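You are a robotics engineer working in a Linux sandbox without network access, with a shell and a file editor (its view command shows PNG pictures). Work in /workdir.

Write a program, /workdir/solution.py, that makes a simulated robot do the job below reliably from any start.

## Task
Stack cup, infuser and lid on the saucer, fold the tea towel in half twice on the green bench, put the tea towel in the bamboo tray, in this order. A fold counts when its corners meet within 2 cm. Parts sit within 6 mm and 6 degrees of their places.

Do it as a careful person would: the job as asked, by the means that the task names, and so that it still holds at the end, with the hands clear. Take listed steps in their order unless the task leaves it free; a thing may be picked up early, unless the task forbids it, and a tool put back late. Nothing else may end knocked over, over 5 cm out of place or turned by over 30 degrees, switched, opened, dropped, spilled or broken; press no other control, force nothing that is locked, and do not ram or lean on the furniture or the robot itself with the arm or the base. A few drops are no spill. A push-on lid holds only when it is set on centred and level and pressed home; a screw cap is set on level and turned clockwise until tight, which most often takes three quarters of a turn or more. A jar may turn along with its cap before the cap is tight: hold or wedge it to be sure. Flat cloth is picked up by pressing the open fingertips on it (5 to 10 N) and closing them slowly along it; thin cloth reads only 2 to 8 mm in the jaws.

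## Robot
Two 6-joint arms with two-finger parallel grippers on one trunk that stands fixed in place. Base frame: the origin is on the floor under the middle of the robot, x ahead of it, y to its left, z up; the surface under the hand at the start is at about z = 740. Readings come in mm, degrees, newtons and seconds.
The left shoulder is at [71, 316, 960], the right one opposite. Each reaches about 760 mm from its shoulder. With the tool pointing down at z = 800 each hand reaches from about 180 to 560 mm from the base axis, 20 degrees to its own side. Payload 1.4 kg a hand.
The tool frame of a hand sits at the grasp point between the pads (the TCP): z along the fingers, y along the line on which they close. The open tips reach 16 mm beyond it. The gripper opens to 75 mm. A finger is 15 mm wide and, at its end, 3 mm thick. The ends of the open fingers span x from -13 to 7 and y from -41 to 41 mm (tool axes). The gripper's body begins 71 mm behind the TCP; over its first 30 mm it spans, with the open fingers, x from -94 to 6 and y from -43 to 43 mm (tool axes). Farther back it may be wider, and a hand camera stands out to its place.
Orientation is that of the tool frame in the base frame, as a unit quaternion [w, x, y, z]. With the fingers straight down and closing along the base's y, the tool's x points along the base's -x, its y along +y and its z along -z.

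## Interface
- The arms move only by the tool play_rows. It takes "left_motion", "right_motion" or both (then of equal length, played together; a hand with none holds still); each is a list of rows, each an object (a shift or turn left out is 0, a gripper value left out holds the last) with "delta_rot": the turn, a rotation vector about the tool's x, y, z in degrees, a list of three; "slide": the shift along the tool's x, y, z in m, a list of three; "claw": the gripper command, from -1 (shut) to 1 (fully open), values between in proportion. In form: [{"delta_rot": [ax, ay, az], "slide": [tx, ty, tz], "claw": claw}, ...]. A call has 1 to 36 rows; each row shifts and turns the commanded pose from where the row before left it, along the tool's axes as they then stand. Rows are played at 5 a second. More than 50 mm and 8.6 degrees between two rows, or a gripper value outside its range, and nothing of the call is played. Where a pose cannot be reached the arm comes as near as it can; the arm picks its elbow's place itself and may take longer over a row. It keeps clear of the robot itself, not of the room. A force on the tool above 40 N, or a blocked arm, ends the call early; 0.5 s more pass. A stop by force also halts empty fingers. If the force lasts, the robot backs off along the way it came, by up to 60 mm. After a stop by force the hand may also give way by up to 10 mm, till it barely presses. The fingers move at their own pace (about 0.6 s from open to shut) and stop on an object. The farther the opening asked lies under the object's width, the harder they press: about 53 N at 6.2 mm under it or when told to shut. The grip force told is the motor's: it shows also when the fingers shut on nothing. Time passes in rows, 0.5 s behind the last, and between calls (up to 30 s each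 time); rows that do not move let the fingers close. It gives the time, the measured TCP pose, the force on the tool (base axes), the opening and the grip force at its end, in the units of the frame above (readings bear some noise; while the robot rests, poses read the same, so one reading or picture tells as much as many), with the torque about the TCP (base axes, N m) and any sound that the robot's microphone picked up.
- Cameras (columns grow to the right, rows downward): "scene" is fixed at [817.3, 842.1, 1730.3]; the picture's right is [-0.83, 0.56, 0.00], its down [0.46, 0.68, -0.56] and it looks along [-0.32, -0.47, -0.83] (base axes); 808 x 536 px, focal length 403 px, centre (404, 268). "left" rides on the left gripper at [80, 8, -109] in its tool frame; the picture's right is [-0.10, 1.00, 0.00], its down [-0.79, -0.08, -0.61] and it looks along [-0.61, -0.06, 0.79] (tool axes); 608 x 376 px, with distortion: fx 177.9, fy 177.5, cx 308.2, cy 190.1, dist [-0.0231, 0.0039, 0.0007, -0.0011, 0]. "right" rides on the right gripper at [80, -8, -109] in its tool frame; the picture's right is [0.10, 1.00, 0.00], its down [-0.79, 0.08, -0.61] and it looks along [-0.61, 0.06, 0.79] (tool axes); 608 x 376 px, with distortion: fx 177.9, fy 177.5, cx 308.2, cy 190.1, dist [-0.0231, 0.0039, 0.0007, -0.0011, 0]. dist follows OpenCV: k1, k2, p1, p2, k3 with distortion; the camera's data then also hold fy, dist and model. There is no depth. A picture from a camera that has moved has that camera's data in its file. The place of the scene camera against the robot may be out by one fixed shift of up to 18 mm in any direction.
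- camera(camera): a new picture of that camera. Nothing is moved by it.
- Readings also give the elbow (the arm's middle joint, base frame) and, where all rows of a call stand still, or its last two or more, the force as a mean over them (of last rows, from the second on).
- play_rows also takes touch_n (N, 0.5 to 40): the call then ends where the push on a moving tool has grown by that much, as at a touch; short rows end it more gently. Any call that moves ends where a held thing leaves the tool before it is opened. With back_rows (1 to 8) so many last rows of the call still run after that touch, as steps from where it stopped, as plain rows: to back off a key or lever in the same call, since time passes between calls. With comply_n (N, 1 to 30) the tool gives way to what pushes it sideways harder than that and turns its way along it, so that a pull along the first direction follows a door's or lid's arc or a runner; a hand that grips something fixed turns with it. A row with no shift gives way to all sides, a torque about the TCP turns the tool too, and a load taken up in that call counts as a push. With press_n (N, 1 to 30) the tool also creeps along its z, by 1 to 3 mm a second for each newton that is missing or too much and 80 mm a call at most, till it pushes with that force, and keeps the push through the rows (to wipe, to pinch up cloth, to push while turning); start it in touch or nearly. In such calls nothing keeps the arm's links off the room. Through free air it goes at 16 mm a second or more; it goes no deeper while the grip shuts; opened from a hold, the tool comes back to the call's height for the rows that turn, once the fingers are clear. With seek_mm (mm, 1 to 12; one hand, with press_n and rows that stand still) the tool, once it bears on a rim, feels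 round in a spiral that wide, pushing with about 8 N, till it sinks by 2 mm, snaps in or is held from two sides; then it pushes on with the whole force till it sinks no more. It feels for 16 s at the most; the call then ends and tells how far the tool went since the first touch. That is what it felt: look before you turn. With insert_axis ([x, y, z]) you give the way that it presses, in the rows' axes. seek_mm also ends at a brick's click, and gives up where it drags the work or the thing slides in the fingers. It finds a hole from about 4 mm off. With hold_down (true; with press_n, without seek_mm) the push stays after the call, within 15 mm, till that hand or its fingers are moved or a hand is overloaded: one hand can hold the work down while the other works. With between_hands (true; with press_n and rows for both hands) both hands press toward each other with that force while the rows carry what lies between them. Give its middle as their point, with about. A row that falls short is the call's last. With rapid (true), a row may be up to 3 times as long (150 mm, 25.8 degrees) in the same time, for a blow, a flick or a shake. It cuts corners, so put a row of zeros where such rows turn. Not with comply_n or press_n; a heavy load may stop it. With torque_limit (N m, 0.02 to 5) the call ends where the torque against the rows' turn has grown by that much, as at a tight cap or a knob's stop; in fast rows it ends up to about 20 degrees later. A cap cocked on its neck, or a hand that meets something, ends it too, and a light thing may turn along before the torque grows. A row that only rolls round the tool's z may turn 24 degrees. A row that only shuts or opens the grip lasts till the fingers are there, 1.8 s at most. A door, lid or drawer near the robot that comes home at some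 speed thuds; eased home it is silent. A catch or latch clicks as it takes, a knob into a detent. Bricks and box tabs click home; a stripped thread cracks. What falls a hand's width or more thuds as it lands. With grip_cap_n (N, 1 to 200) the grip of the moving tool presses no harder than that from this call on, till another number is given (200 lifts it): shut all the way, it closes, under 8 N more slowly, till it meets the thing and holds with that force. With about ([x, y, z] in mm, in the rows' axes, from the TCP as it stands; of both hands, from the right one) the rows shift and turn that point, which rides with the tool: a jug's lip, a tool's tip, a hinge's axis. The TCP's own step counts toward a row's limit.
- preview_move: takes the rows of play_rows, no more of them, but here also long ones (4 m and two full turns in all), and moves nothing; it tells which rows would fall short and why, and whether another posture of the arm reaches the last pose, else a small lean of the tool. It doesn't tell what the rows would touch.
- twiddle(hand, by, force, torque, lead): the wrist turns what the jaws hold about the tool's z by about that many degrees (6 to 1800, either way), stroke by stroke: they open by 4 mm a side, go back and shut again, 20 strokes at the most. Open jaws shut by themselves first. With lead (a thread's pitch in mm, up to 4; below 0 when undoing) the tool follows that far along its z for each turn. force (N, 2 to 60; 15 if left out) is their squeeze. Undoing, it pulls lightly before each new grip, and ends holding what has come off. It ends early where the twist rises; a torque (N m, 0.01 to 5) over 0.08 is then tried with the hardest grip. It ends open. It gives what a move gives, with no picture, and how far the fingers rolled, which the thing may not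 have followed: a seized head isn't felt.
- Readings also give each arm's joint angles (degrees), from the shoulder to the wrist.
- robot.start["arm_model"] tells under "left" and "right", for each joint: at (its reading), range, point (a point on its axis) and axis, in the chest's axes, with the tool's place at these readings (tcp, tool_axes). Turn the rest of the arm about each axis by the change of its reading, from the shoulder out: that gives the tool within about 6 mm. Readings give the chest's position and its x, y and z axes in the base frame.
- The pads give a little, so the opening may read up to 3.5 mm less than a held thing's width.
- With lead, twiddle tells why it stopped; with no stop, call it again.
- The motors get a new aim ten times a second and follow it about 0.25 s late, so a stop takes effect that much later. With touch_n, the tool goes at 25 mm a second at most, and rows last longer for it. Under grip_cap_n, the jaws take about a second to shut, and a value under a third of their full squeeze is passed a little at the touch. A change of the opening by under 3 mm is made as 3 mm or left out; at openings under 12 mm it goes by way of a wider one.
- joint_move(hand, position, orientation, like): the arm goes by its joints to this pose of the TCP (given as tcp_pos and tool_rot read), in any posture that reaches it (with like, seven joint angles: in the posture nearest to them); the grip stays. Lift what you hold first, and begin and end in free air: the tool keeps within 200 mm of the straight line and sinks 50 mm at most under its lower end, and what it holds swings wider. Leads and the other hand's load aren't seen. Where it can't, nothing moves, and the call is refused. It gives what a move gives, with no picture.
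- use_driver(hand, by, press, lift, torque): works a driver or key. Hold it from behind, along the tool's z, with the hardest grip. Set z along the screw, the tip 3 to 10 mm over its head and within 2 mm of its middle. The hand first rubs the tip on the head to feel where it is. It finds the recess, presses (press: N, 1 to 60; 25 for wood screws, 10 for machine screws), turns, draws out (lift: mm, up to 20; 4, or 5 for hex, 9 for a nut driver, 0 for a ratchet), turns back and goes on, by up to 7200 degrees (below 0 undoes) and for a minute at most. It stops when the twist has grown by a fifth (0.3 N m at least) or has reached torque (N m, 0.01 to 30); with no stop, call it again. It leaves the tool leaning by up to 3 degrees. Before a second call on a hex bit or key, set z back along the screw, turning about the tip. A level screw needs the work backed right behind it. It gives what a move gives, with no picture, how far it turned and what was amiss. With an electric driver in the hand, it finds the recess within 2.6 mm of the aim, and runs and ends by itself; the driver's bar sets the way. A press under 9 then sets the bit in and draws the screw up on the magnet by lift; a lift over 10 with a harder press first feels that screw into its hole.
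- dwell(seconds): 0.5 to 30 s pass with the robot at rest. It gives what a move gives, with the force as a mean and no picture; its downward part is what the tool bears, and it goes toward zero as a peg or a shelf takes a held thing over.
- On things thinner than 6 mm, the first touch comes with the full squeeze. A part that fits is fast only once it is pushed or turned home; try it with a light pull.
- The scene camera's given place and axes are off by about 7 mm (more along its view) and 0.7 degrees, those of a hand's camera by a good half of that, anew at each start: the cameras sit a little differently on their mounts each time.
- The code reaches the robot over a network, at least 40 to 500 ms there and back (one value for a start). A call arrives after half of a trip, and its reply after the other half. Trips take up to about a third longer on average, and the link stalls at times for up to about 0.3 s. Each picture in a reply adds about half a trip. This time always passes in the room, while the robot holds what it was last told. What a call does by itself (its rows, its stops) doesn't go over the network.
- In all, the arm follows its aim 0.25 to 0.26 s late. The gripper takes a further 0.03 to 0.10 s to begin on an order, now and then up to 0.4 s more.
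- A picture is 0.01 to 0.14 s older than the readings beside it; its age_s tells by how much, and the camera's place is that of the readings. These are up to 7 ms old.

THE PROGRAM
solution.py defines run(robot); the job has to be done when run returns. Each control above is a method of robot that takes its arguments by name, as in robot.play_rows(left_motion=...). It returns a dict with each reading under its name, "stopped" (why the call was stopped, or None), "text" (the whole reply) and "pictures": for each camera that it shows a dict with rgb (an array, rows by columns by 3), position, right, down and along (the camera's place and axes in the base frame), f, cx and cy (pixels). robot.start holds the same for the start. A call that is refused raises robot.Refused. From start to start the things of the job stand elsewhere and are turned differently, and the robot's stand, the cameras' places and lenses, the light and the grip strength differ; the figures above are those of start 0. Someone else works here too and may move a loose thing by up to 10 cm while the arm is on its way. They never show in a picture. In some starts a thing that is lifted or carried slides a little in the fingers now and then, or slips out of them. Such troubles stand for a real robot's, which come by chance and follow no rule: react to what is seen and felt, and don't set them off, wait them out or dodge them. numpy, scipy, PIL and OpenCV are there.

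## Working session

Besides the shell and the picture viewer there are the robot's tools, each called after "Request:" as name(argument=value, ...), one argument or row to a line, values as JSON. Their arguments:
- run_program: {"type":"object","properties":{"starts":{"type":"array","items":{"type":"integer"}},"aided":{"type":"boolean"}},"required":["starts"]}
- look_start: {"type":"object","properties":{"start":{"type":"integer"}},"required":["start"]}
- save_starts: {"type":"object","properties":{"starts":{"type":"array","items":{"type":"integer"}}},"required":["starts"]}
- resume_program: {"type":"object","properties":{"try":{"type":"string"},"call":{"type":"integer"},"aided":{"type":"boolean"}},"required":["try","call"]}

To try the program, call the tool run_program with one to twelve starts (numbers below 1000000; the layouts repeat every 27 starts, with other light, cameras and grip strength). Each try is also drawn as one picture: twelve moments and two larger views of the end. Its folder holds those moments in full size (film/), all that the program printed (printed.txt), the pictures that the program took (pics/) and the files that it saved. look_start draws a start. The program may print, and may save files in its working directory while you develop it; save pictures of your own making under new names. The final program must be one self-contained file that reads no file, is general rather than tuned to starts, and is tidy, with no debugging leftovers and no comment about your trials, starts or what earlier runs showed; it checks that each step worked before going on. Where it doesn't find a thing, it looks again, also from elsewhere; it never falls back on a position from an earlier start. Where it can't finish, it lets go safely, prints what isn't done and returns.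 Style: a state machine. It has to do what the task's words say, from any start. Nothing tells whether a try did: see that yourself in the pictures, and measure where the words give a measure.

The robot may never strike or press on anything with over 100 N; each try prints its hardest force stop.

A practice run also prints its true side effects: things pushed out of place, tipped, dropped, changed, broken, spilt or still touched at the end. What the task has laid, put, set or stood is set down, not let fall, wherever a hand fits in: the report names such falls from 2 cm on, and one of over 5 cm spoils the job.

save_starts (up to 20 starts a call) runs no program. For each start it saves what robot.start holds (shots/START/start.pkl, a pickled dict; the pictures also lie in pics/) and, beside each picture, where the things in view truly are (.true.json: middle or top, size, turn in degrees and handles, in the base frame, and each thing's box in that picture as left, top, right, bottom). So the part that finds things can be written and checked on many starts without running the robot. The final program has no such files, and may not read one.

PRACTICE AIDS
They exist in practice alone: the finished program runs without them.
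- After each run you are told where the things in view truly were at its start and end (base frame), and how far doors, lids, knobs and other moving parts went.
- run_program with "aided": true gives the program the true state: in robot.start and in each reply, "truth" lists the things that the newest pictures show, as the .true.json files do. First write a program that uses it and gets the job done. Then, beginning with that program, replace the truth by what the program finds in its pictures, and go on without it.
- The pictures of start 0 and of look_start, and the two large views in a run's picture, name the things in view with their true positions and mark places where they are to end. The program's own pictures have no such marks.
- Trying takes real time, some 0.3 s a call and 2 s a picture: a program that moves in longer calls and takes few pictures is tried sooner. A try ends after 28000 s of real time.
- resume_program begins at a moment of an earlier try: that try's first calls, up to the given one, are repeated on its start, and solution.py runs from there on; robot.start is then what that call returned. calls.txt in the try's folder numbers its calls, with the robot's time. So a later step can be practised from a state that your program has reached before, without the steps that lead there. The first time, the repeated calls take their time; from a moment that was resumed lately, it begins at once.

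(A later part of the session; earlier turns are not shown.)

```bash
cd /workdir && ls && cat dev/variants.txt && wc -l src/*.py && cat src/g_towel.py
```

```text
dev
pics
runs
shots
solution.py
src
start0
{'all': {}, 300: {'name': 'b55', 'BITE': 55.0, 'BITE_OPENING': 70.0}, 301: {'name': 'b59', 'BITE': 59.0, 'BITE_OPENING': 74.0}, 302: {'name': 'b64', 'BITE': 64.0, 'BITE_OPENING': 74.0}, 303: {'name': 'b55', 'BITE': 55.0, 'BITE_OPENING': 70.0}, 304: {'name': 'b59', 'BITE': 59.0, 'BITE_OPENING': 74.0}, 305: {'name': 'b64', 'BITE': 64.0, 'BITE_OPENING': 74.0}, 306: {'name': 'b55', 'BITE': 55.0, 'BITE_OPENING': 70.0}, 307: {'name': 'b59', 'BITE': 59.0, 'BITE_OPENING': 74.0}, 308: {'name': 'b64', 'BITE': 64.0, 'BITE_OPENING': 74.0}, 309: {'name': 'b55', 'BITE': 55.0, 'BITE_OPENING': 70.0}, 310: {'name': 'b59', 'BITE': 59.0, 'BITE_OPENING': 74.0}, 311: {'name': 'b64', 'BITE': 64.0, 'BITE_OPENING': 74.0}}  208 src/a_geometry.py
  401 src/b_pictures.py
  170 src/c_parts.py
  128 src/d_outlines.py
  222 src/e_body.py
  279 src/f_stack.py
  533 src/g_towel.py
  138 src/h_job.py
 2079 total


# ---------------------------------------------------------------------------- folding

PINCH_OPENING, PINCH_PRESS = 48.0, 7.5
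PINCH_INSET, SLACK = 35.0, 35.0
# The least that the jaws read: on a good pinch of the towel, by its folds, and on any cloth.
PINCHED, THINNEST = (0.8, 2.0, 1.5), 0.5
NEAREST_HEM, SPINE_Y = 294.0, 40.0
SWING_TIME = 2.5
LEDGE, TUCKED = 4.8, (-6.0, 7.0)
SECOND_SKEW, LEDGE_ROLL = 3.0, 0.4
SPINE_TILT, SPINE_INSET = 22, 1.5
LEDGE_TILT, LEDGE_INSET, LEDGE_PRESS = 28, 2.6, 11.0
RUN_UP, TURN_SPAN, TURN_OPENING, TURN_PRESS = 80.0, 83.0, 12.0, 4.0
BITE, BITE_OPENING, BITE_HEIGHT, BITE_PRESS = 58.0, 73.0, 4.0, 12.0

# Stations of a crease on its way down: how far before its end, how high, and the hands' lean.
# The first arc goes back a little once the lower layer has touched, which leaves that one flat.
FIRST_ARC = ((235, 258, 0), (203, 230, 0), (170, 218, 0), (220, 221, 0), (202, 193, 0),
             (140, 150, 0), (75, 95, 0), (42, 50, 0), (30, 24, 0))
SECOND_ARC = ((209, 167, 0), (185, 135, 4), (120, 99, 16), (75, 52, 32), (50, 26, 40),
              (20, 22, 40), (0, 6, 40))
# Stations of the folded towel's crease: how far past the tray's side, and how high.
TOW_ARC = ((-70, 45), (-20, 60), (30, 60), (80, 50))

# How the first fold may be laid, the best first: turned, with a lean, farther out, farther right.
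FIRST_WAYS = sorted(product(range(-15, -46, -6), (0, 12, 24), (0, 25, 50, 75), (0, 25, 50)),
                    key=lambda way: np.dot(way, (-1, 1.5, 0.3, 0.3)))
# How the folded towel may be turned, the best first: off the tray's middle, farther back from the
# tray, and with the left hand's yaw and tilt.
TURN_WAYS = sorted(product((0, 20, 40, 60), range(0, 241, 40), (50, 70, 90), (20, 5)),
                   key=lambda way: np.dot(way, (3, 0.5, 1, -1)))
# How a hand may depart from the axes wished for it, the least first.
LEANS = sorted(product(range(-60, 61, 4), range(-32, 33, 4)),
               key=lambda lean: np.abs(lean) @ (0.4, 1) + 1e-3 * np.dot(lean, lean))
SKEWS = sorted(product(range(0, 21, 2), range(-18, 19, 3)),
               key=lambda skew: np.abs(skew) @ (0.5, 1))


def on_tips(point, height, R):
    """The tool's pose with its fingertips so high over a place."""
    return Pose(at(point, height) - TIP * R[:, 2], R)


def tips(pose):
    return pose.apply([0, 0, TIP])


def raised(poses, height):
    return {hand: pose.shifted(height * UP) for hand, pose in poses.items()}


def direct(poses):
    return {hand: [pose] for hand, pose in poses.items()}


def stretch(paths, stations):
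    """Some stations of each hand's path."""
    return {hand: [path[k] for k in stations] for hand, path in paths.items()}


class Folder:
    """Folds the towel: both hands lift each fold by the ends of its crease and lay it down.

    The first fold leaves a narrow ledge of the lower layer uncovered, so that the second pinch
    gets hold of that layer too."""

    def __init__(self, body, stacker):
        self.body, self.stacker = body, stacker
        self.towel = self.tray = self.grasps = self.crease = None
        self.size = np.zeros(2)
        self.folds = 0
        self.confirmed = False

    @property
    def bench_edge(self):
        return self.body.calibration.bench.p[0] - BENCH_HALF[0]

    @property
    def near_hem(self):
        """How near the towel may lie: on the bench, and with room for a hand beside the trunk."""
        return max(self.bench_edge + 15, NEAREST_HEM)

    @property
    def lane(self):
        """From where to where the bench is free between the tray and the saucer."""
        return self.tray.corners[:, 1].max(), self.stacker.where[SAUCER].p[1] - SAUCER.radius

    def blocks(self):
        if self.tray is None:
            return self.stacker.blocks()
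        half = np.ptp(self.tray.corners, axis=0)[:2] / 2
        return self.stacker.blocks() + [Block(self.tray.middle, half, 0.0, BENCH_Z + TRAY_HEIGHT)]

    def look(self, *names):
        pictures = [self.body.look(name) for name in names or (*HANDS, "scene")]
        for part, pose in self.stacker.where.items():
            part.hide(pictures, pose)
        return pictures

    def find_towel(self, pictures):
        towel = Outline.find(pictures, self.body.calibration.bench, "cloth", 1.0, "blue")
        if towel is None:
            raise Trouble("the towel is not to be seen")
        self.towel = towel
        note("towel", towel)

    def find_tray(self, pictures):
        tray = Outline.find(pictures, self.body.calibration.bench, "wood", TRAY_HEIGHT)
        if tray is None:
            raise Trouble("the tray is not to be seen")
        self.tray = tray
        note("tray", tray)

    def survey(self, ahead=0.0):
        """Find the towel and the tray from above."""
        middle = 0.5 * self.body.calibration.bench.p[1] - 30
        self.body.travel({hand: self.reaching(hand, [310 + ahead, middle + 220 * SIDE[hand]], 220,
                                              pointing_down(-10 * SIDE[hand]), towards(0))
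                          for hand in HANDS}, self.blocks(), PINCH_OPENING)
        pictures, was = self.look(), self.towel
        self.find_tray(pictures)
        self.find_towel(pictures)
        self.confirmed = was is not None and norm(self.towel.corners - was.corners).max() < 8
        if not self.folds and self.towel.size.prod() > self.size.prod():
            self.size = self.towel.size

    def look_again(self):
        """Take new pictures, and make sure that the towel has stayed where it was."""
        pictures = self.look()
        if not (self.confirmed or self.towel.stays(pictures, 2.0)):
            raise Trouble("the towel is not where it was")
        if not self.tray.stays(pictures, TRAY_HEIGHT):
            raise Trouble("the tray is not where it was")
        self.towel = self.towel.fit(pictures, "cloth", 1.0, 5.0)
        note("towel", self.towel)
        return dict(zip(HANDS, pictures))

    def reaching(self, hand, point, height, R, axis):
        """The pose in reach that is nearest to the one wished.

        It leans about the given axis rather than across it."""
        for about, across in LEANS:
            lean = turn(about * axis) @ turn(across * np.cross(axis, UP))
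            pose = on_tips(point, height, lean @ R)
            if self.body.reaches(hand, pose, 24.0 if height < 30 else 12.0):
                return pose
        raise Trouble(f"a place is out of the {hand} hand's reach")

    def touches(self, hand, point, yaw, tilt, room=-3.0):
        """The poses in reach with both fingertips on a point; the nearest to the wish first."""
        for more, skew in SKEWS:
            pose = on_tips(point, 0, pointing_down(yaw + skew, tilt + more))
            if (self.body.reaches(hand, pose)
                    and room_for(hand, pose, PINCH_OPENING, self.stacker.blocks()) > room):
                yield pose

    def touching(self, hand, point, yaw, tilt):
        for pose in self.touches(hand, point, yaw, tilt):
            return pose
        raise Trouble(f"the towel is out of the {hand} hand's reach")

    def press(self, poses, force=PINCH_PRESS):
        """Set the open fingertips on the cloth. Returns the options that keep them pressed."""
        body = self.body
        body.lead(direct(raised(poses, 16)))
        body.settle(raised(poses, 14))
        body.move(direct(raised(poses, 5)), speed=40)
        down = unit(sum(-UP @ pose.R for pose in poses.values()))
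        pressing = {"press_n": force, "insert_axis": down.tolist()}
        body.play({hand: [{}] * 6 for hand in poses}, **pressing)
        note("pressed", *(body.pose(hand).p - pose.p for hand, pose in poses.items()))
        return pressing

    def shift_needed(self):
        """How the spread towel has to move for both hands to get at its middle line."""
        towel, (right, left) = self.towel, self.lane
        shift = self.near_hem - towel.point(-1, 0)[0]
        half = np.ptp(towel.corners[:, 1]) / 2 + 12
        goal = min(max(np.clip(towel.middle[1], -90, 50), right + half), left - half)
        aside = goal - towel.middle[1]
        needed = not -35 < shift < 7 or towel.middle[1] < -130 and aside > 20
        return needed * np.array([shift + 8 * np.sign(shift), aside, 0.0])

    def slide(self, shift):
        """Draw the towel over the bench, with the fingertips pressed on its leading side."""
        body, ahead = self.body, 0.8 * np.sign(shift[0])
        for tilt in range(0, 46, 3):
            poses = {}
            for hand in HANDS:
                point = self.towel.point(ahead, 0.6 * SIDE[hand])
                poses[hand] = on_tips(point, 0, pointing_down(bearing(hand, point), tilt))
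            if all(body.reaches(hand, pose.shifted(way), 20) for hand, pose in poses.items()
                   for way in (0 * UP, 50 * UP, shift, shift + 50 * UP)):
                break
        note("slide", shift, tilt)
        body.travel(raised(poses, 50), self.blocks(), PINCH_OPENING)
        self.look_again()
        pressing = self.press(poses)
        ways = {hand: shift + [0, 7 * SIDE[hand], 0] for hand in HANDS}
        body.move({hand: [body.pose(hand).shifted(share * ways[hand]) for share in (0.5, 1)]
                   for hand in HANDS}, speed=50, **pressing)
        body.step({hand: 50 * UP for hand in HANDS})

    def laying(self, way, end, yaw, arc, leans):
        """The hands' ways from their pinch: up till the towel hangs free, and down along an arc.

        None if they are out of reach, or too near to something."""
        middle, axis = sum(map(tips, self.grasps.values())) / 2, np.cross(UP, way)
        stations = [(middle, 60, 0, 0.2), (middle, arc[0][1] - 50, 0, 1)]
        stations += [(end - before * way, height, lean, 1) for before, height, lean in arc]
        paths, blocks = {hand: [] for hand in HANDS}, self.blocks()
        for (place, height, lean, squared), (hand, grasp) in product(stations, self.grasps.items()):
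            spin = rot_z(squared * (yaw - self.towel.yaw))
            offset = spin @ (tips(grasp) - middle)
            R = turn((lean + leans[hand] * (height > 60)) * axis) @ spin @ grasp.R
            try:
                pose = self.reaching(hand, place + offset + unit(offset), height, R, axis)
            except Trouble:
                return None
            if min(block.gaps(balls(hand, pose, 0.0)).min() for block in blocks) < 3:
                return None
            paths[hand].append(pose)
        return paths

    def first_ways(self):
        """Ways to lay the first fold so that its spine comes within the left hand's reach."""
        right, left = self.lane
        for yaw, lean, out, aside in FIRST_WAYS:
            way, (x, y, _) = towards(89 + yaw), (rectangle(self.size / 2) @ rot_z(yaw).T).max(0)
            end = np.array([max(NEAREST_HEM + self.size[0] / 2 + out, self.bench_edge + 10 + x),
                            min(max(SPINE_Y, right + 25 + y), left - 135) - aside, 0])
            if (end[1] - y > right
                    and any(self.touches("left", end + 15 * way, yaw - 90, SPINE_TILT, 10.0))):
                note("way", yaw, lean, out, aside)
                yield way, end, yaw, FIRST_ARC, {"left": lean, "right": 0}

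    def second_ways(self):
        """Ways to lay the second fold toward the robot."""
        y = max(sum(map(tips, self.grasps.values()))[1] / 2, self.lane[0] + 160)
        for aside, out in product((0, -40, 40), (45, 65, 25, 85, 105)):
            end = [self.near_hem + out, y + aside, 0]
            yield towards(180 + SECOND_SKEW), end, 0, SECOND_ARC, {"left": 0, "right": 0}

    def plan_laying(self, ways):
        """The first of these ways of laying down that the arms get through, and its paths."""
        for way, *how in ways:
            paths = self.laying(way, *how)
            if paths and self.body.can(paths):
                note("easing", heading(way), how[0], how[3], *([np.degrees(np.arcsin(-p.R[:, 2] @ way)) for p in paths[h]] for h in HANDS))
                return way, paths
        raise Trouble("the arms would be in each other's way")

    def holds(self, hands, thickness=THINNEST):
        return min(map(self.body.opening, hands)) >= thickness

    def check_pinch(self, poses, pressing, way, surplus):
        """Make sure that the shut fingers have drawn in both sides of every layer, and that the
        side toward way is longer by the surplus."""
        body, towel = self.body, self.towel
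        sides = np.sign((towel.corners - towel.middle) @ way)
        expected = Outline(towel.corners - 17 * sides[:, None] * way)
        seen = expected.fit(self.look(), "cloth", 1.0, 12.0)
        drawn = sides @ (towel.corners - seen.corners) @ way / 2
        off = [2 * (seen.middle - tips(body.pose(hand))) @ way - surplus for hand in HANDS]
        note("PINCHED", [body.opening(hand) for hand in HANDS], off, drawn, seen)
        if not self.holds(HANDS, PINCHED[self.folds]) or drawn < 16 or max(map(abs, off)) > 40:
            body.grip(HANDS, PINCH_OPENING, 10.0, **pressing)
            raise Trouble("the pinch did not take the towel well")
        self.towel = seen
        self.grasps = {hand: on_tips(tips(body.pose(hand)), 0, poses[hand].R) for hand in HANDS}

    def pinch_first(self):
        """Pinch up a crease a little to the right of the middle, with one hand behind the other."""
        body, share = self.body, 1 - 2 * PINCH_INSET / self.size[0]
        places = {"left": (-share, -SLACK / self.size[1]), "right": (share, -SLACK / self.size[1])}
        poses = {hand: self.touching(hand, self.towel.point(*places[hand]), self.towel.yaw, tilt)
                 for hand, tilt in zip(HANDS, (25, 32))}
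        beside = {hand: tips(pose) + [0, 45 * SIDE[hand], 0] for hand, pose in poses.items()}
        body.travel({hand: self.reaching(hand, beside[hand], 85, pose.R, towards(0))
                     for hand, pose in poses.items()}, self.blocks(), PINCH_OPENING)
        for hand, picture in self.look_again().items():
            seen = self.towel.fit([picture], "cloth", 1.0, 4.0)
            poses[hand] = on_tips(seen.point(*places[hand]), 0, poses[hand].R)
        pressing = self.press(poses)
        body.grip(HANDS, 0, 10.0, **pressing)
        self.check_pinch(poses, pressing, self.towel.side(0, -1)[1], SLACK)

    def ledge(self, picture, origin, inward):
        """How far the lower layer stands out from under the top one; None if that can't be seen."""
        self.tray.hide(picture, TRAY_HEIGHT)
        edge = cross_section(picture, origin, inward)[0]
        check = None if edge is None else cross_section(picture, origin + edge * inward, inward)[1]
        return None if check is None else (check - FIRST_CHECK + 10) % CHECK_PERIOD - 10

    def side_seen(self, picture, origin, inward):
        """How far inward of a point near it the towel's side lies."""
        self.tray.hide(picture, TRAY_HEIGHT)
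        edge = cross_section(picture, origin, inward)[0]
        if edge is None:
            raise Trouble("the towel's side is not in view")
        return edge

    def lift(self, paths):
        """Lift the pinched towel, and make sure that both hands still hold it."""
        self.body.lead(paths, speed=120)
        note("hang", [self.body.opening(hand) for hand in HANDS])
        if not self.holds(HANDS):
            raise Trouble("the towel has slipped from a hand")

    def release(self, way):
        body = self.body
        body.grip(HANDS, 26)
        body.step({hand: 6 * way + 25 * UP for hand in HANDS})
        self.grasps, self.crease = None, way
        self.folds += 1
        body.withdraw()

    def put_down(self):
        """Lower the hands that hold the towel, and let go of it."""
        body, hands, self.grasps = self.body, list(self.grasps), None
        body.move({hand: [on_tips(tips(body.pose(hand)), TRAY_HEIGHT + 5, body.pose(hand).R)]
                   for hand in hands}, speed=80)
        body.grip(hands, PINCH_OPENING)

    def ledges(self, way):
        """The ledge behind each hand that holds the first crease, where it can be seen."""
        found = {}
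        for hand, picture in zip(HANDS, self.look(*HANDS)):
            origin = at(tips(self.body.pose(hand)), 0) - (self.size[1] - SLACK - 30) / 2 * way
            ledge = self.ledge(picture, origin + 8 * SIDE[hand] * np.cross(way, UP), way)
            if ledge is not None:
                found[hand] = ledge
        note("ledge", *map(found.get, HANDS), *(tips(self.body.pose(hand)) for hand in HANDS))
        return found

    def lower(self, paths):
        """Lay the hanging towel down, slowly and from rest as each of its layers comes to touch."""
        for k in range(3, len(FIRST_ARC) + 2):
            if k in (3, 6):
                self.body.rest(SWING_TIME)
            self.body.lead(stretch(paths, [k]), speed=40 if k < 7 else 100)
            note("station", *(tips(self.body.pose(hand)) for hand in HANDS))

    def lay_first(self):
        """Lay the towel down folded, and draw its top layer on until the ledge shows under it.

        If the top layer's side has come down tucked under, lift the towel and lay it anew."""
        way, paths = self.plan_laying(self.first_ways())
        self.lift(stretch(paths, (0, 1, 2)))
        for lifts_left in (2, 1, 0):
            self.lower(paths)
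            ledges = self.ledges(way)
            if not lifts_left or all(TUCKED[0] < ledge < TUCKED[1] for ledge in ledges.values()):
                break
            note("!TUCKED")
            self.lift(stretch(paths, (10, 9, 8, 7, 6, 2)))
        goals = {hand: path[-1] for hand, path in paths.items()}
        for _ in range(13):
            widths = list(ledges.values())
            if not widths or np.mean(widths) > LEDGE and min(widths) > LEDGE - 2:
                break
            for hand in HANDS:
                if ledges.get(hand, 0.0) < LEDGE:
                    goals[hand] = goals[hand].shifted(3 * way)
            self.body.settle(goals, 0.7, 2)
            ledges = self.ledges(way)
        self.release(way)

    def pinch_second(self):
        """Pinch up the middle of the half towel: on its spine, and on its open side's ledge."""
        body, towel = self.body, self.towel
        poses = {"left": self.touching("left", towel.point(0, 1), towel.yaw - 90, SPINE_TILT),
                 "right": self.touching("right", towel.point(0, -1), towel.yaw + 90, LEDGE_TILT)}
        body.travel(raised(poses, 50), self.blocks(), PINCH_OPENING)
        insets = {"left": SPINE_INSET, "right": 0.0}
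        for hand, picture in self.look_again().items():
            origin, inward = self.towel.fit([picture], "cloth", 1.0, 4.0).side(0, SIDE[hand])
            edge = self.side_seen(picture, origin, inward)
            note("side", hand, edge, origin)
            R = turn(-LEDGE_ROLL * (hand == "right") * inward) @ poses[hand].R
            poses[hand] = Pose(origin + (edge + insets[hand]) * inward - R @ FINGERTIP[0], R)
        pressing = self.press_ledge(poses, inward, LEDGE_INSET)
        body.grip(HANDS, 0, 10.0, **pressing)
        for deeper in (1.0, 2.0):
            if not self.holds(["right"], PINCHED[1]):
                note("!EMPTY", body.opening("left"))
                body.step({"right": 14 * UP})
                body.grip(["right"], PINCH_OPENING, 24.0)
                again = self.press_ledge({"right": poses["right"]}, inward, LEDGE_INSET + deeper)
                body.grip(["right"], 0, 10.0, **again)
        self.check_pinch(poses, pressing, -self.towel.ahead, 0.0)

    def press_ledge(self, poses, inward, inset):
        """Press the hands on the towel, with the lowest corners of the right one's fingertips so
        far inward of its side. Returns the options that keep them pressed."""
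        body = self.body
        for tolerance in np.linspace(0.8, 1.4, 7):
            pressing = self.press(poses, LEDGE_PRESS)
            picture, corner = self.look("right")[0], body.pose("right").apply(FINGERTIP[0])
            picture.pose = picture.pose.shifted((BENCH_Z + 1 - corner[2]) * UP)
            off = self.side_seen(picture, at(corner, 0), inward) + inset
            note("corner", off, corner, *(np.array(body.state[h + "_moment"]) @ inward for h in HANDS), *(body.state[h + "_wrist_force"][2] for h in HANDS))
            if abs(off) < tolerance:
                break
            poses["right"] = poses["right"].shifted(0.8 * off * inward)
        return pressing

    def lay_second(self):
        """Lay the half towel down folded, and draw its layers taut."""
        way, paths = self.plan_laying(self.second_ways())
        self.lift(stretch(paths, (0, 1, 2)))
        self.body.lead(stretch(paths, (3, 4, 5, 6)), speed=100)
        self.body.lead(stretch(paths, (7, 8)), speed=70)
        self.release(way)

    def lies_neatly(self):
        """Whether the towel's sides are about as long as its folds should make them."""
        size = self.size / ((1, 1), (1, 2), (2, 2))[self.folds]
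        if self.folds == 2 and self.towel.size[0] > self.towel.size[1]:
            size = size[::-1]
        return abs(np.r_[self.towel.depths - size[0], self.towel.widths - size[1]]).max() < 55

    def bite_pose(self, inner, out, R, opening):
        """The tool's pose with one fingertip on top of the towel and the other beside it."""
        lean = turn(min(20, heading([opening + 3, BITE_HEIGHT])) * np.cross(UP, out))
        return on_tips(inner, BITE_HEIGHT, lean @ R).shifted(opening / 2 * lean @ out)

    def turning(self, goal, about, yaw, tilt):
        """The fingertips' ways as they turn the folded towel and bring its middle to a goal.

        None if they are out of reach, or too near to something."""
        start, out = self.towel.middle, heading(self.towel.facing(self.crease)[1])
        paths = {hand: [] for hand in HANDS}
        for share, hand in product(np.linspace(0, 1, 9), HANDS):
            facing = out + share * about
            aside = (TURN_SPAN + 2 * share) * towards(facing - 90 * SIDE[hand])
            point = start + share * (goal - start) + aside
            R = pointing_down(facing + yaw, tilt) if hand == "left" else pointing_down(facing + 180)
            try:
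                axis = towards(bearing(hand, point) + 90)
                pose = self.reaching(hand, point, BITE_HEIGHT, R, axis)
            except Trouble:
                return None
            room = room_for(hand, pose, TURN_OPENING, self.stacker.blocks())
            if pose.R[2, 2] > -0.87 or room < 10:
                return None
            paths[hand].append(pose)
        return paths

    def plan_turning(self):
        """The first way of turning the crease toward the tray that the arms get through."""
        wall, inward = self.tray.side(0, 1)
        about = wrap(heading(inward) - heading(self.towel.facing(self.crease)[1]))
        nearer = np.sign((self.towel.middle - wall) @ self.tray.ahead) * self.tray.ahead
        for off, back, yaw, tilt in TURN_WAYS:
            goal = wall - (self.size[0] / 4 + RUN_UP + back) * inward + off * nearer
            paths = self.turning(goal, about, yaw, tilt)
            if paths and self.body.can({hand: [path[0].shifted(50 * UP)] + path
                                        for hand, path in paths.items()}):
                note("turn", about, off, back, yaw, tilt, goal)
                return paths
        raise Trouble("the towel can't be turned where it lies")

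    def line_up(self):
        """Turn the folded towel under both hands' fingertips, until its crease faces the tray."""
        body, paths = self.body, self.plan_turning()
        starts = {hand: path[0] for hand, path in paths.items()}
        body.travel(raised(starts, 50), self.blocks(), TURN_OPENING)
        self.look_again()
        pressing = self.press(starts, TURN_PRESS)
        self.crease = unit(self.crease + self.tray.side(0, 1)[1])
        body.move({hand: [pose.shifted((body.pose(hand).p - path[0].p) * UP) for pose in path[1:]]
                   for hand, path in paths.items()}, speed=50, spin=25, **pressing)
        body.withdraw()

    def lined_up(self):
        """Whether the towel's crease lies before the tray's side."""
        (wall, inward), (edge, out) = self.tray.side(0, 1), self.towel.facing(self.crease)
        note("lined", (wall - edge) @ inward, (wall - edge) @ self.tray.ahead, heading(out))
        return abs(wrap(heading(out) - heading(inward))) < 25 and (wall - edge) @ inward > 25

    def bite(self):
        """Take the middle of the crease, where all layers are wrapped in one.

        One fingertip pins the layers, and the other sweeps the crease up against it."""
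        body, hand = self.body, "right"
        edge, out = self.towel.facing(self.crease)
        inner, R = edge - BITE * out, self.touching(hand, edge, heading(out) + 90, 0).R
        body.travel({hand: self.bite_pose(inner, out, R, BITE_OPENING).shifted(70 * UP)},
                    self.blocks(), BITE_OPENING)
        picture = self.look_again()[hand]
        inner = self.towel.fit([picture], "cloth", 5.0, 4.0).facing(out)[0] - BITE * out
        note("bite at", inner, out)
        start = self.bite_pose(inner, out, R, BITE_OPENING).shifted(2 * UP)
        pressing = self.press({hand: start}, BITE_PRESS)
        for _ in range(5):
            widths = np.linspace(body.opening(hand), 0, 1 + max(2, int(body.opening(hand) / 4)))
            poses = [self.bite_pose(inner, out, R, max(width, 6)) for width in widths]
            rows = list(map(row, poses, poses[1:], widths[1:])) + [{}] * 2
            if not body.play({hand: rows}, **pressing):
                break
        note("!BITTEN", body.opening(hand), (tips(body.pose(hand)) - inner) @ out - 3)
        if not self.holds([hand], PINCHED[2]):
            body.grip([hand], BITE, 10.0)
            raise Trouble("the fingers did not take the towel's crease")
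        self.grasps, self.crease = {hand: on_tips(inner, 0, R)}, out

    def put_in_tray(self):
        """Draw the towel by its crease over the tray's side, and lay it down within."""
        body, hand = self.body, "right"
        start, (wall, way) = tips(self.grasps[hand]), self.tray.side(0, 1)
        R = rot_z(heading(way) - heading(self.crease)) @ self.grasps[hand].R
        end = self.tray.middle + (self.size[0] / 4 + 24 - BITE) * way
        stations = [(wall + past * way, height) for past, height in TOW_ARC]
        stations = [(start + 4 * way, 16), *stations, (end - 25 * way, 32), (end, 12)]
        path = [self.reaching(hand, *station, R, np.cross(UP, way)) for station in stations]
        for leg in (path[:3], path[3:]):
            body.lead({hand: leg}, speed=80)
            note("!towed", body.opening(hand))
            if not self.holds([hand]):
                raise Trouble("the towel has slipped from the hand")
        body.grip([hand], 36, 12.0)
        self.grasps = None
        body.step({hand: -50 * body.pose(hand).R[:, 2]}, 120)
        body.step({hand: 70 * UP})
        note("!END")

    def room_in_tray(self):
        """How far the folded towel keeps within the tray's sides; below zero where it is out."""
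        off = (self.towel.middle - self.tray.middle) @ rot_z(self.tray.yaw)
        return min(self.tray.size / 2 - abs(off[:2]) - self.size[::-1] / 4)
```

```bash
cd /workdir && cat src/h_job.py && cat /tmp/bl.py && python3 /tmp/bl.py 155
```

```text
# ---------------------------------------------------------------------------- the job

STEPS = STACKING, FOLDING, PUTTING = (
    "stack the tea set", "fold the towel twice", "put the towel in the tray")
TRIES = 6
LOOKOUTS = ((300, 980, 0, 0), (400, 950, 15, 28), (350, 1000, -20, 15), (330, 930, 35, 20))


class Job:
    """The state machine: each state does one step, checks it and returns the next state."""

    def __init__(self, robot):
        self.body = Body(robot)
        self.stacker = Stacker(self.body)
        self.folder = Folder(self.body, self.stacker)
        self.counts = Counter()
        self.done = set()

    def once_more(self, what, limit=TRIES):
        """Count a repetition of something, and tell whether it is still within its limit."""
        key = what, self.stacker.stacked, self.folder.folds
        self.counts[key] += 1
        return self.counts[key] < limit

    def run(self, state):
        while state:
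            note("state", state.__name__)
            try:
                state = state()
            except (Trouble, self.body.robot.Refused) as trouble:
                print(f"{state.__name__}: {trouble}")
                state = self.recover()
        for step in STEPS:
            print("done:" if step in self.done else "not done:", step)

    def recover(self):
        """Let go of what is held. Returns the state that looks anew, or None to give up."""
        try:
            if self.stacker.held is not None:
                self.stacker.put_back()
            if self.folder.grasps is not None:
                self.folder.put_down()
            low = [hand for hand in HANDS if self.body.pose(hand).p[2] < BENCH_Z + 150]
            self.body.withdraw(low)
        except (Trouble, self.body.robot.Refused) as trouble:
            print("could not let go:", trouble)
            return None
        if not self.once_more("trouble"):
            return None
        return self.find_parts if self.stacker.stacked < len(STACK) else self.find_towel

    def look_out(self, x, z, yaw, tilt):
        poses = {hand: Pose(np.array([x, 300 * side, z]), pointing_down(yaw * side, tilt))
                 for hand, side in SIDE.items()}
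        self.body.travel(poses, self.folder.blocks(), FULL_OPENING)
        return [self.body.look(hand) for hand in HANDS]

    def find_parts(self):
        first = self.counts["trouble", self.stacker.stacked, 0]
        pictures = [self.body.look("scene")]
        for k in (first, first + 1):
            pictures += self.look_out(*LOOKOUTS[k % len(LOOKOUTS)])[:1]
        self.stacker.find_all(pictures)
        return self.take_part

    def take_part(self):
        self.stacker.take()
        return self.seat_part

    def seat_part(self):
        self.stacker.seat()
        return self.check_part

    def check_part(self):
        if not self.stacker.sits_well():
            if not self.once_more("seat", 2):
                raise Trouble(f"the {self.stacker.base.name} does not sit well")
            self.stacker.stacked -= 1
        if self.stacker.stacked < len(STACK):
            return self.take_part
        self.done.add(STACKING)
        return self.find_towel

    def find_towel(self):
        folder = self.folder
        folder.survey(30.0 * self.counts["trouble", len(STACK), folder.folds])
        note("!FOUND", folder.folds, folder.towel)
        at_tray = folder.folds == 2 and folder.room_in_tray() > -140
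        return self.check_tray if at_tray else self.check_towel

    def check_towel(self):
        folder = self.folder
        if not folder.lies_neatly():
            raise Trouble("the towel does not lie neatly")
        if folder.folds == 0:
            misplaced = folder.shift_needed().any() and self.once_more("slide", 4)
            return self.slide_towel if misplaced else self.first_fold
        if folder.folds == 1:
            return self.second_fold
        self.done.add(FOLDING)
        askew = not folder.lined_up() and self.once_more("turn", 3)
        return self.turn_towel if askew else self.move_towel

    def slide_towel(self):
        self.folder.slide(self.folder.shift_needed())
        return self.find_towel

    def first_fold(self):
        self.folder.pinch_first()
        self.folder.lay_first()
        return self.find_towel

    def second_fold(self):
        self.folder.pinch_second()
        self.folder.lay_second()
        return self.find_towel

    def turn_towel(self):
        self.folder.line_up()
        return self.find_towel

    def move_towel(self):
        self.folder.bite()
        self.folder.put_in_tray()
        return self.find_towel

    def check_tray(self):
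        if self.folder.room_in_tray() < -5:
            raise Trouble("the towel lies across the tray's side")
        self.done.add(PUTTING)
        return None


def run(robot):
    job = Job(robot)
    job.run(job.find_parts)
import sys,glob,pickle,re;sys.path.insert(0,'/workdir/dev')
from core import *
def P(s):
    w,x,y,z=s['right_tool_rot'];R=Rotation.from_quat([x,y,z,w]).as_matrix();return np.array(s['right_tcp_pos'])+16*R[:,2],R
for d in sorted(sum([glob.glob(f'/workdir/runs/{r}_start*') for r in sys.argv[1:]],[])):
    try: L=[e for e in pickle.load(open(d+'/data.pkl','rb'))['log'] if e and e[0]=='play_rows']
    except: continue
    G=[(l.split()[2],np.array(eval(re.search(r'GAP \S+ (\S+)',l)[1]))) for l in open(d+'/notes.txt') if 'GAP' in l and ('!FOUND' in l or '!END' in l)]
    k=[i for i,g in enumerate(G) if g[0]=='!END'];dy=(G[k[0]][1]-G[k[0]-1][1]) if k and k[0] else None
    for i,(n,k,s,tag) in enumerate(L):
        if 'press_n' in k and 'left_motion' not in k and len(k['right_motion'])>12 and 'slide' in k['right_motion'][0]:
            (a,Ra),(b,Rb)=P(L[i-1][2]),P(s);out=-unit(Ra[:,1]*[1,1,0])
            print(d.split('/')[-1][:12].ljust(12),f"{s['t']-L[i-1][2]['t']:.1f}s w{s['right_width']} lag {33+(b-a)@out-1.5:5.1f} dz {b[2]-a[2]:4.1f} dx {(b-a)@np.cross(UP,out):4.1f} tilt {np.degrees(np.arcsin(Ra[0,2])):3.0f} M0 {L[i-1][2]['right_moment'][0]} F {s['right_wrist_force']}",'' if dy is None else f"dx{dy[:,0].tolist()} dy{dy[:,1].tolist()}")
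155_start300 5.2s w4.2 lag  -2.5 dz -0.5 dx -3.5 tilt  -0 M0 -0.43 F [0.7, -3.7, 11.3] dx[0, 3, -2, -3] dy[9, -14, 1, 3]
155_start301 5.0s w3.6 lag  -5.7 dz  0.4 dx -6.0 tilt  -0 M0 -0.37 F [-3.2, -3.0, 13.9] dx[-4, 3, 5, -4] dy[9, -9, -5, 4]
155_start302 5.3s w3.6 lag  -4.8 dz -0.6 dx -3.8 tilt  -3 M0 -0.46 F [-1.7, -4.9, 12.7] dx[-2, 0, 1, 0] dy[8, -2, -6, -2]
155_start303 4.9s w3.9 lag  -5.1 dz  4.2 dx -5.1 tilt  -1 M0 -0.38 F [-0.4, -3.1, 13.8] dx[1, -3, 1, 1] dy[7, -6, -1, 1]
155_start304 9.4s w8.3 lag   7.8 dz  3.4 dx -5.3 tilt   4 M0 -0.52 F [0.4, -6.8, 13.0] dx[0, 0, 0, 1] dy[8, -15, 3, 4]
155_start305 4.6s w8.5 lag  10.4 dz  1.9 dx -3.0 tilt  -0 M0 -0.48 F [1.6, -7.1, 12.2] dx[1, 0, 0, 0] dy[9, -9, 0, 2]
155_start306 4.8s w3.8 lag  -3.4 dz  1.7 dx -5.9 tilt  -2 M0 -0.44 F [-1.6, -3.4, 13.1] dx[-2, 0, 2, 2] dy[7, -1, -4, -2]
155_start307 5.0s w4.2 lag  -5.9 dz -0.3 dx -3.8 tilt   0 M0 -0.32 F [-0.3, -2.0, 12.5] dx[2, -2, -1, 0] dy[4, -4, -1, -1]
155_start308 4.8s w8.0 lag  -4.1 dz  2.7 dx -3.8 tilt   1 M0 -0.39 F [0.4, -2.5, 10.4] dx[-2, 0, 2, 1] dy[15, -4, -8, -4]
155_start309 4.9s w4.2 lag  -0.9 dz -1.3 dx -4.7 tilt   2 M0 -0.39 F [-1.1, -2.4, 11.6] dx[-27, 12, 12, 2] dy[12, -9, -10, 9]
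155_start310 5.0s w4.7 lag  -5.4 dz  2.5 dx -4.5 tilt   2 M0 -0.45 F [-1.0, -4.1, 11.6] dx[1, -1, 1, 1] dy[9, -14, 1, 2]
155_start311 9.6s w4.4 lag  -4.3 dz  0.3 dx -4.2 tilt   1 M0 -0.41 F [-1.5, -3.0, 12.7] dx[0, 2, -1, -1] dy[8, -10, 1, 1]
```

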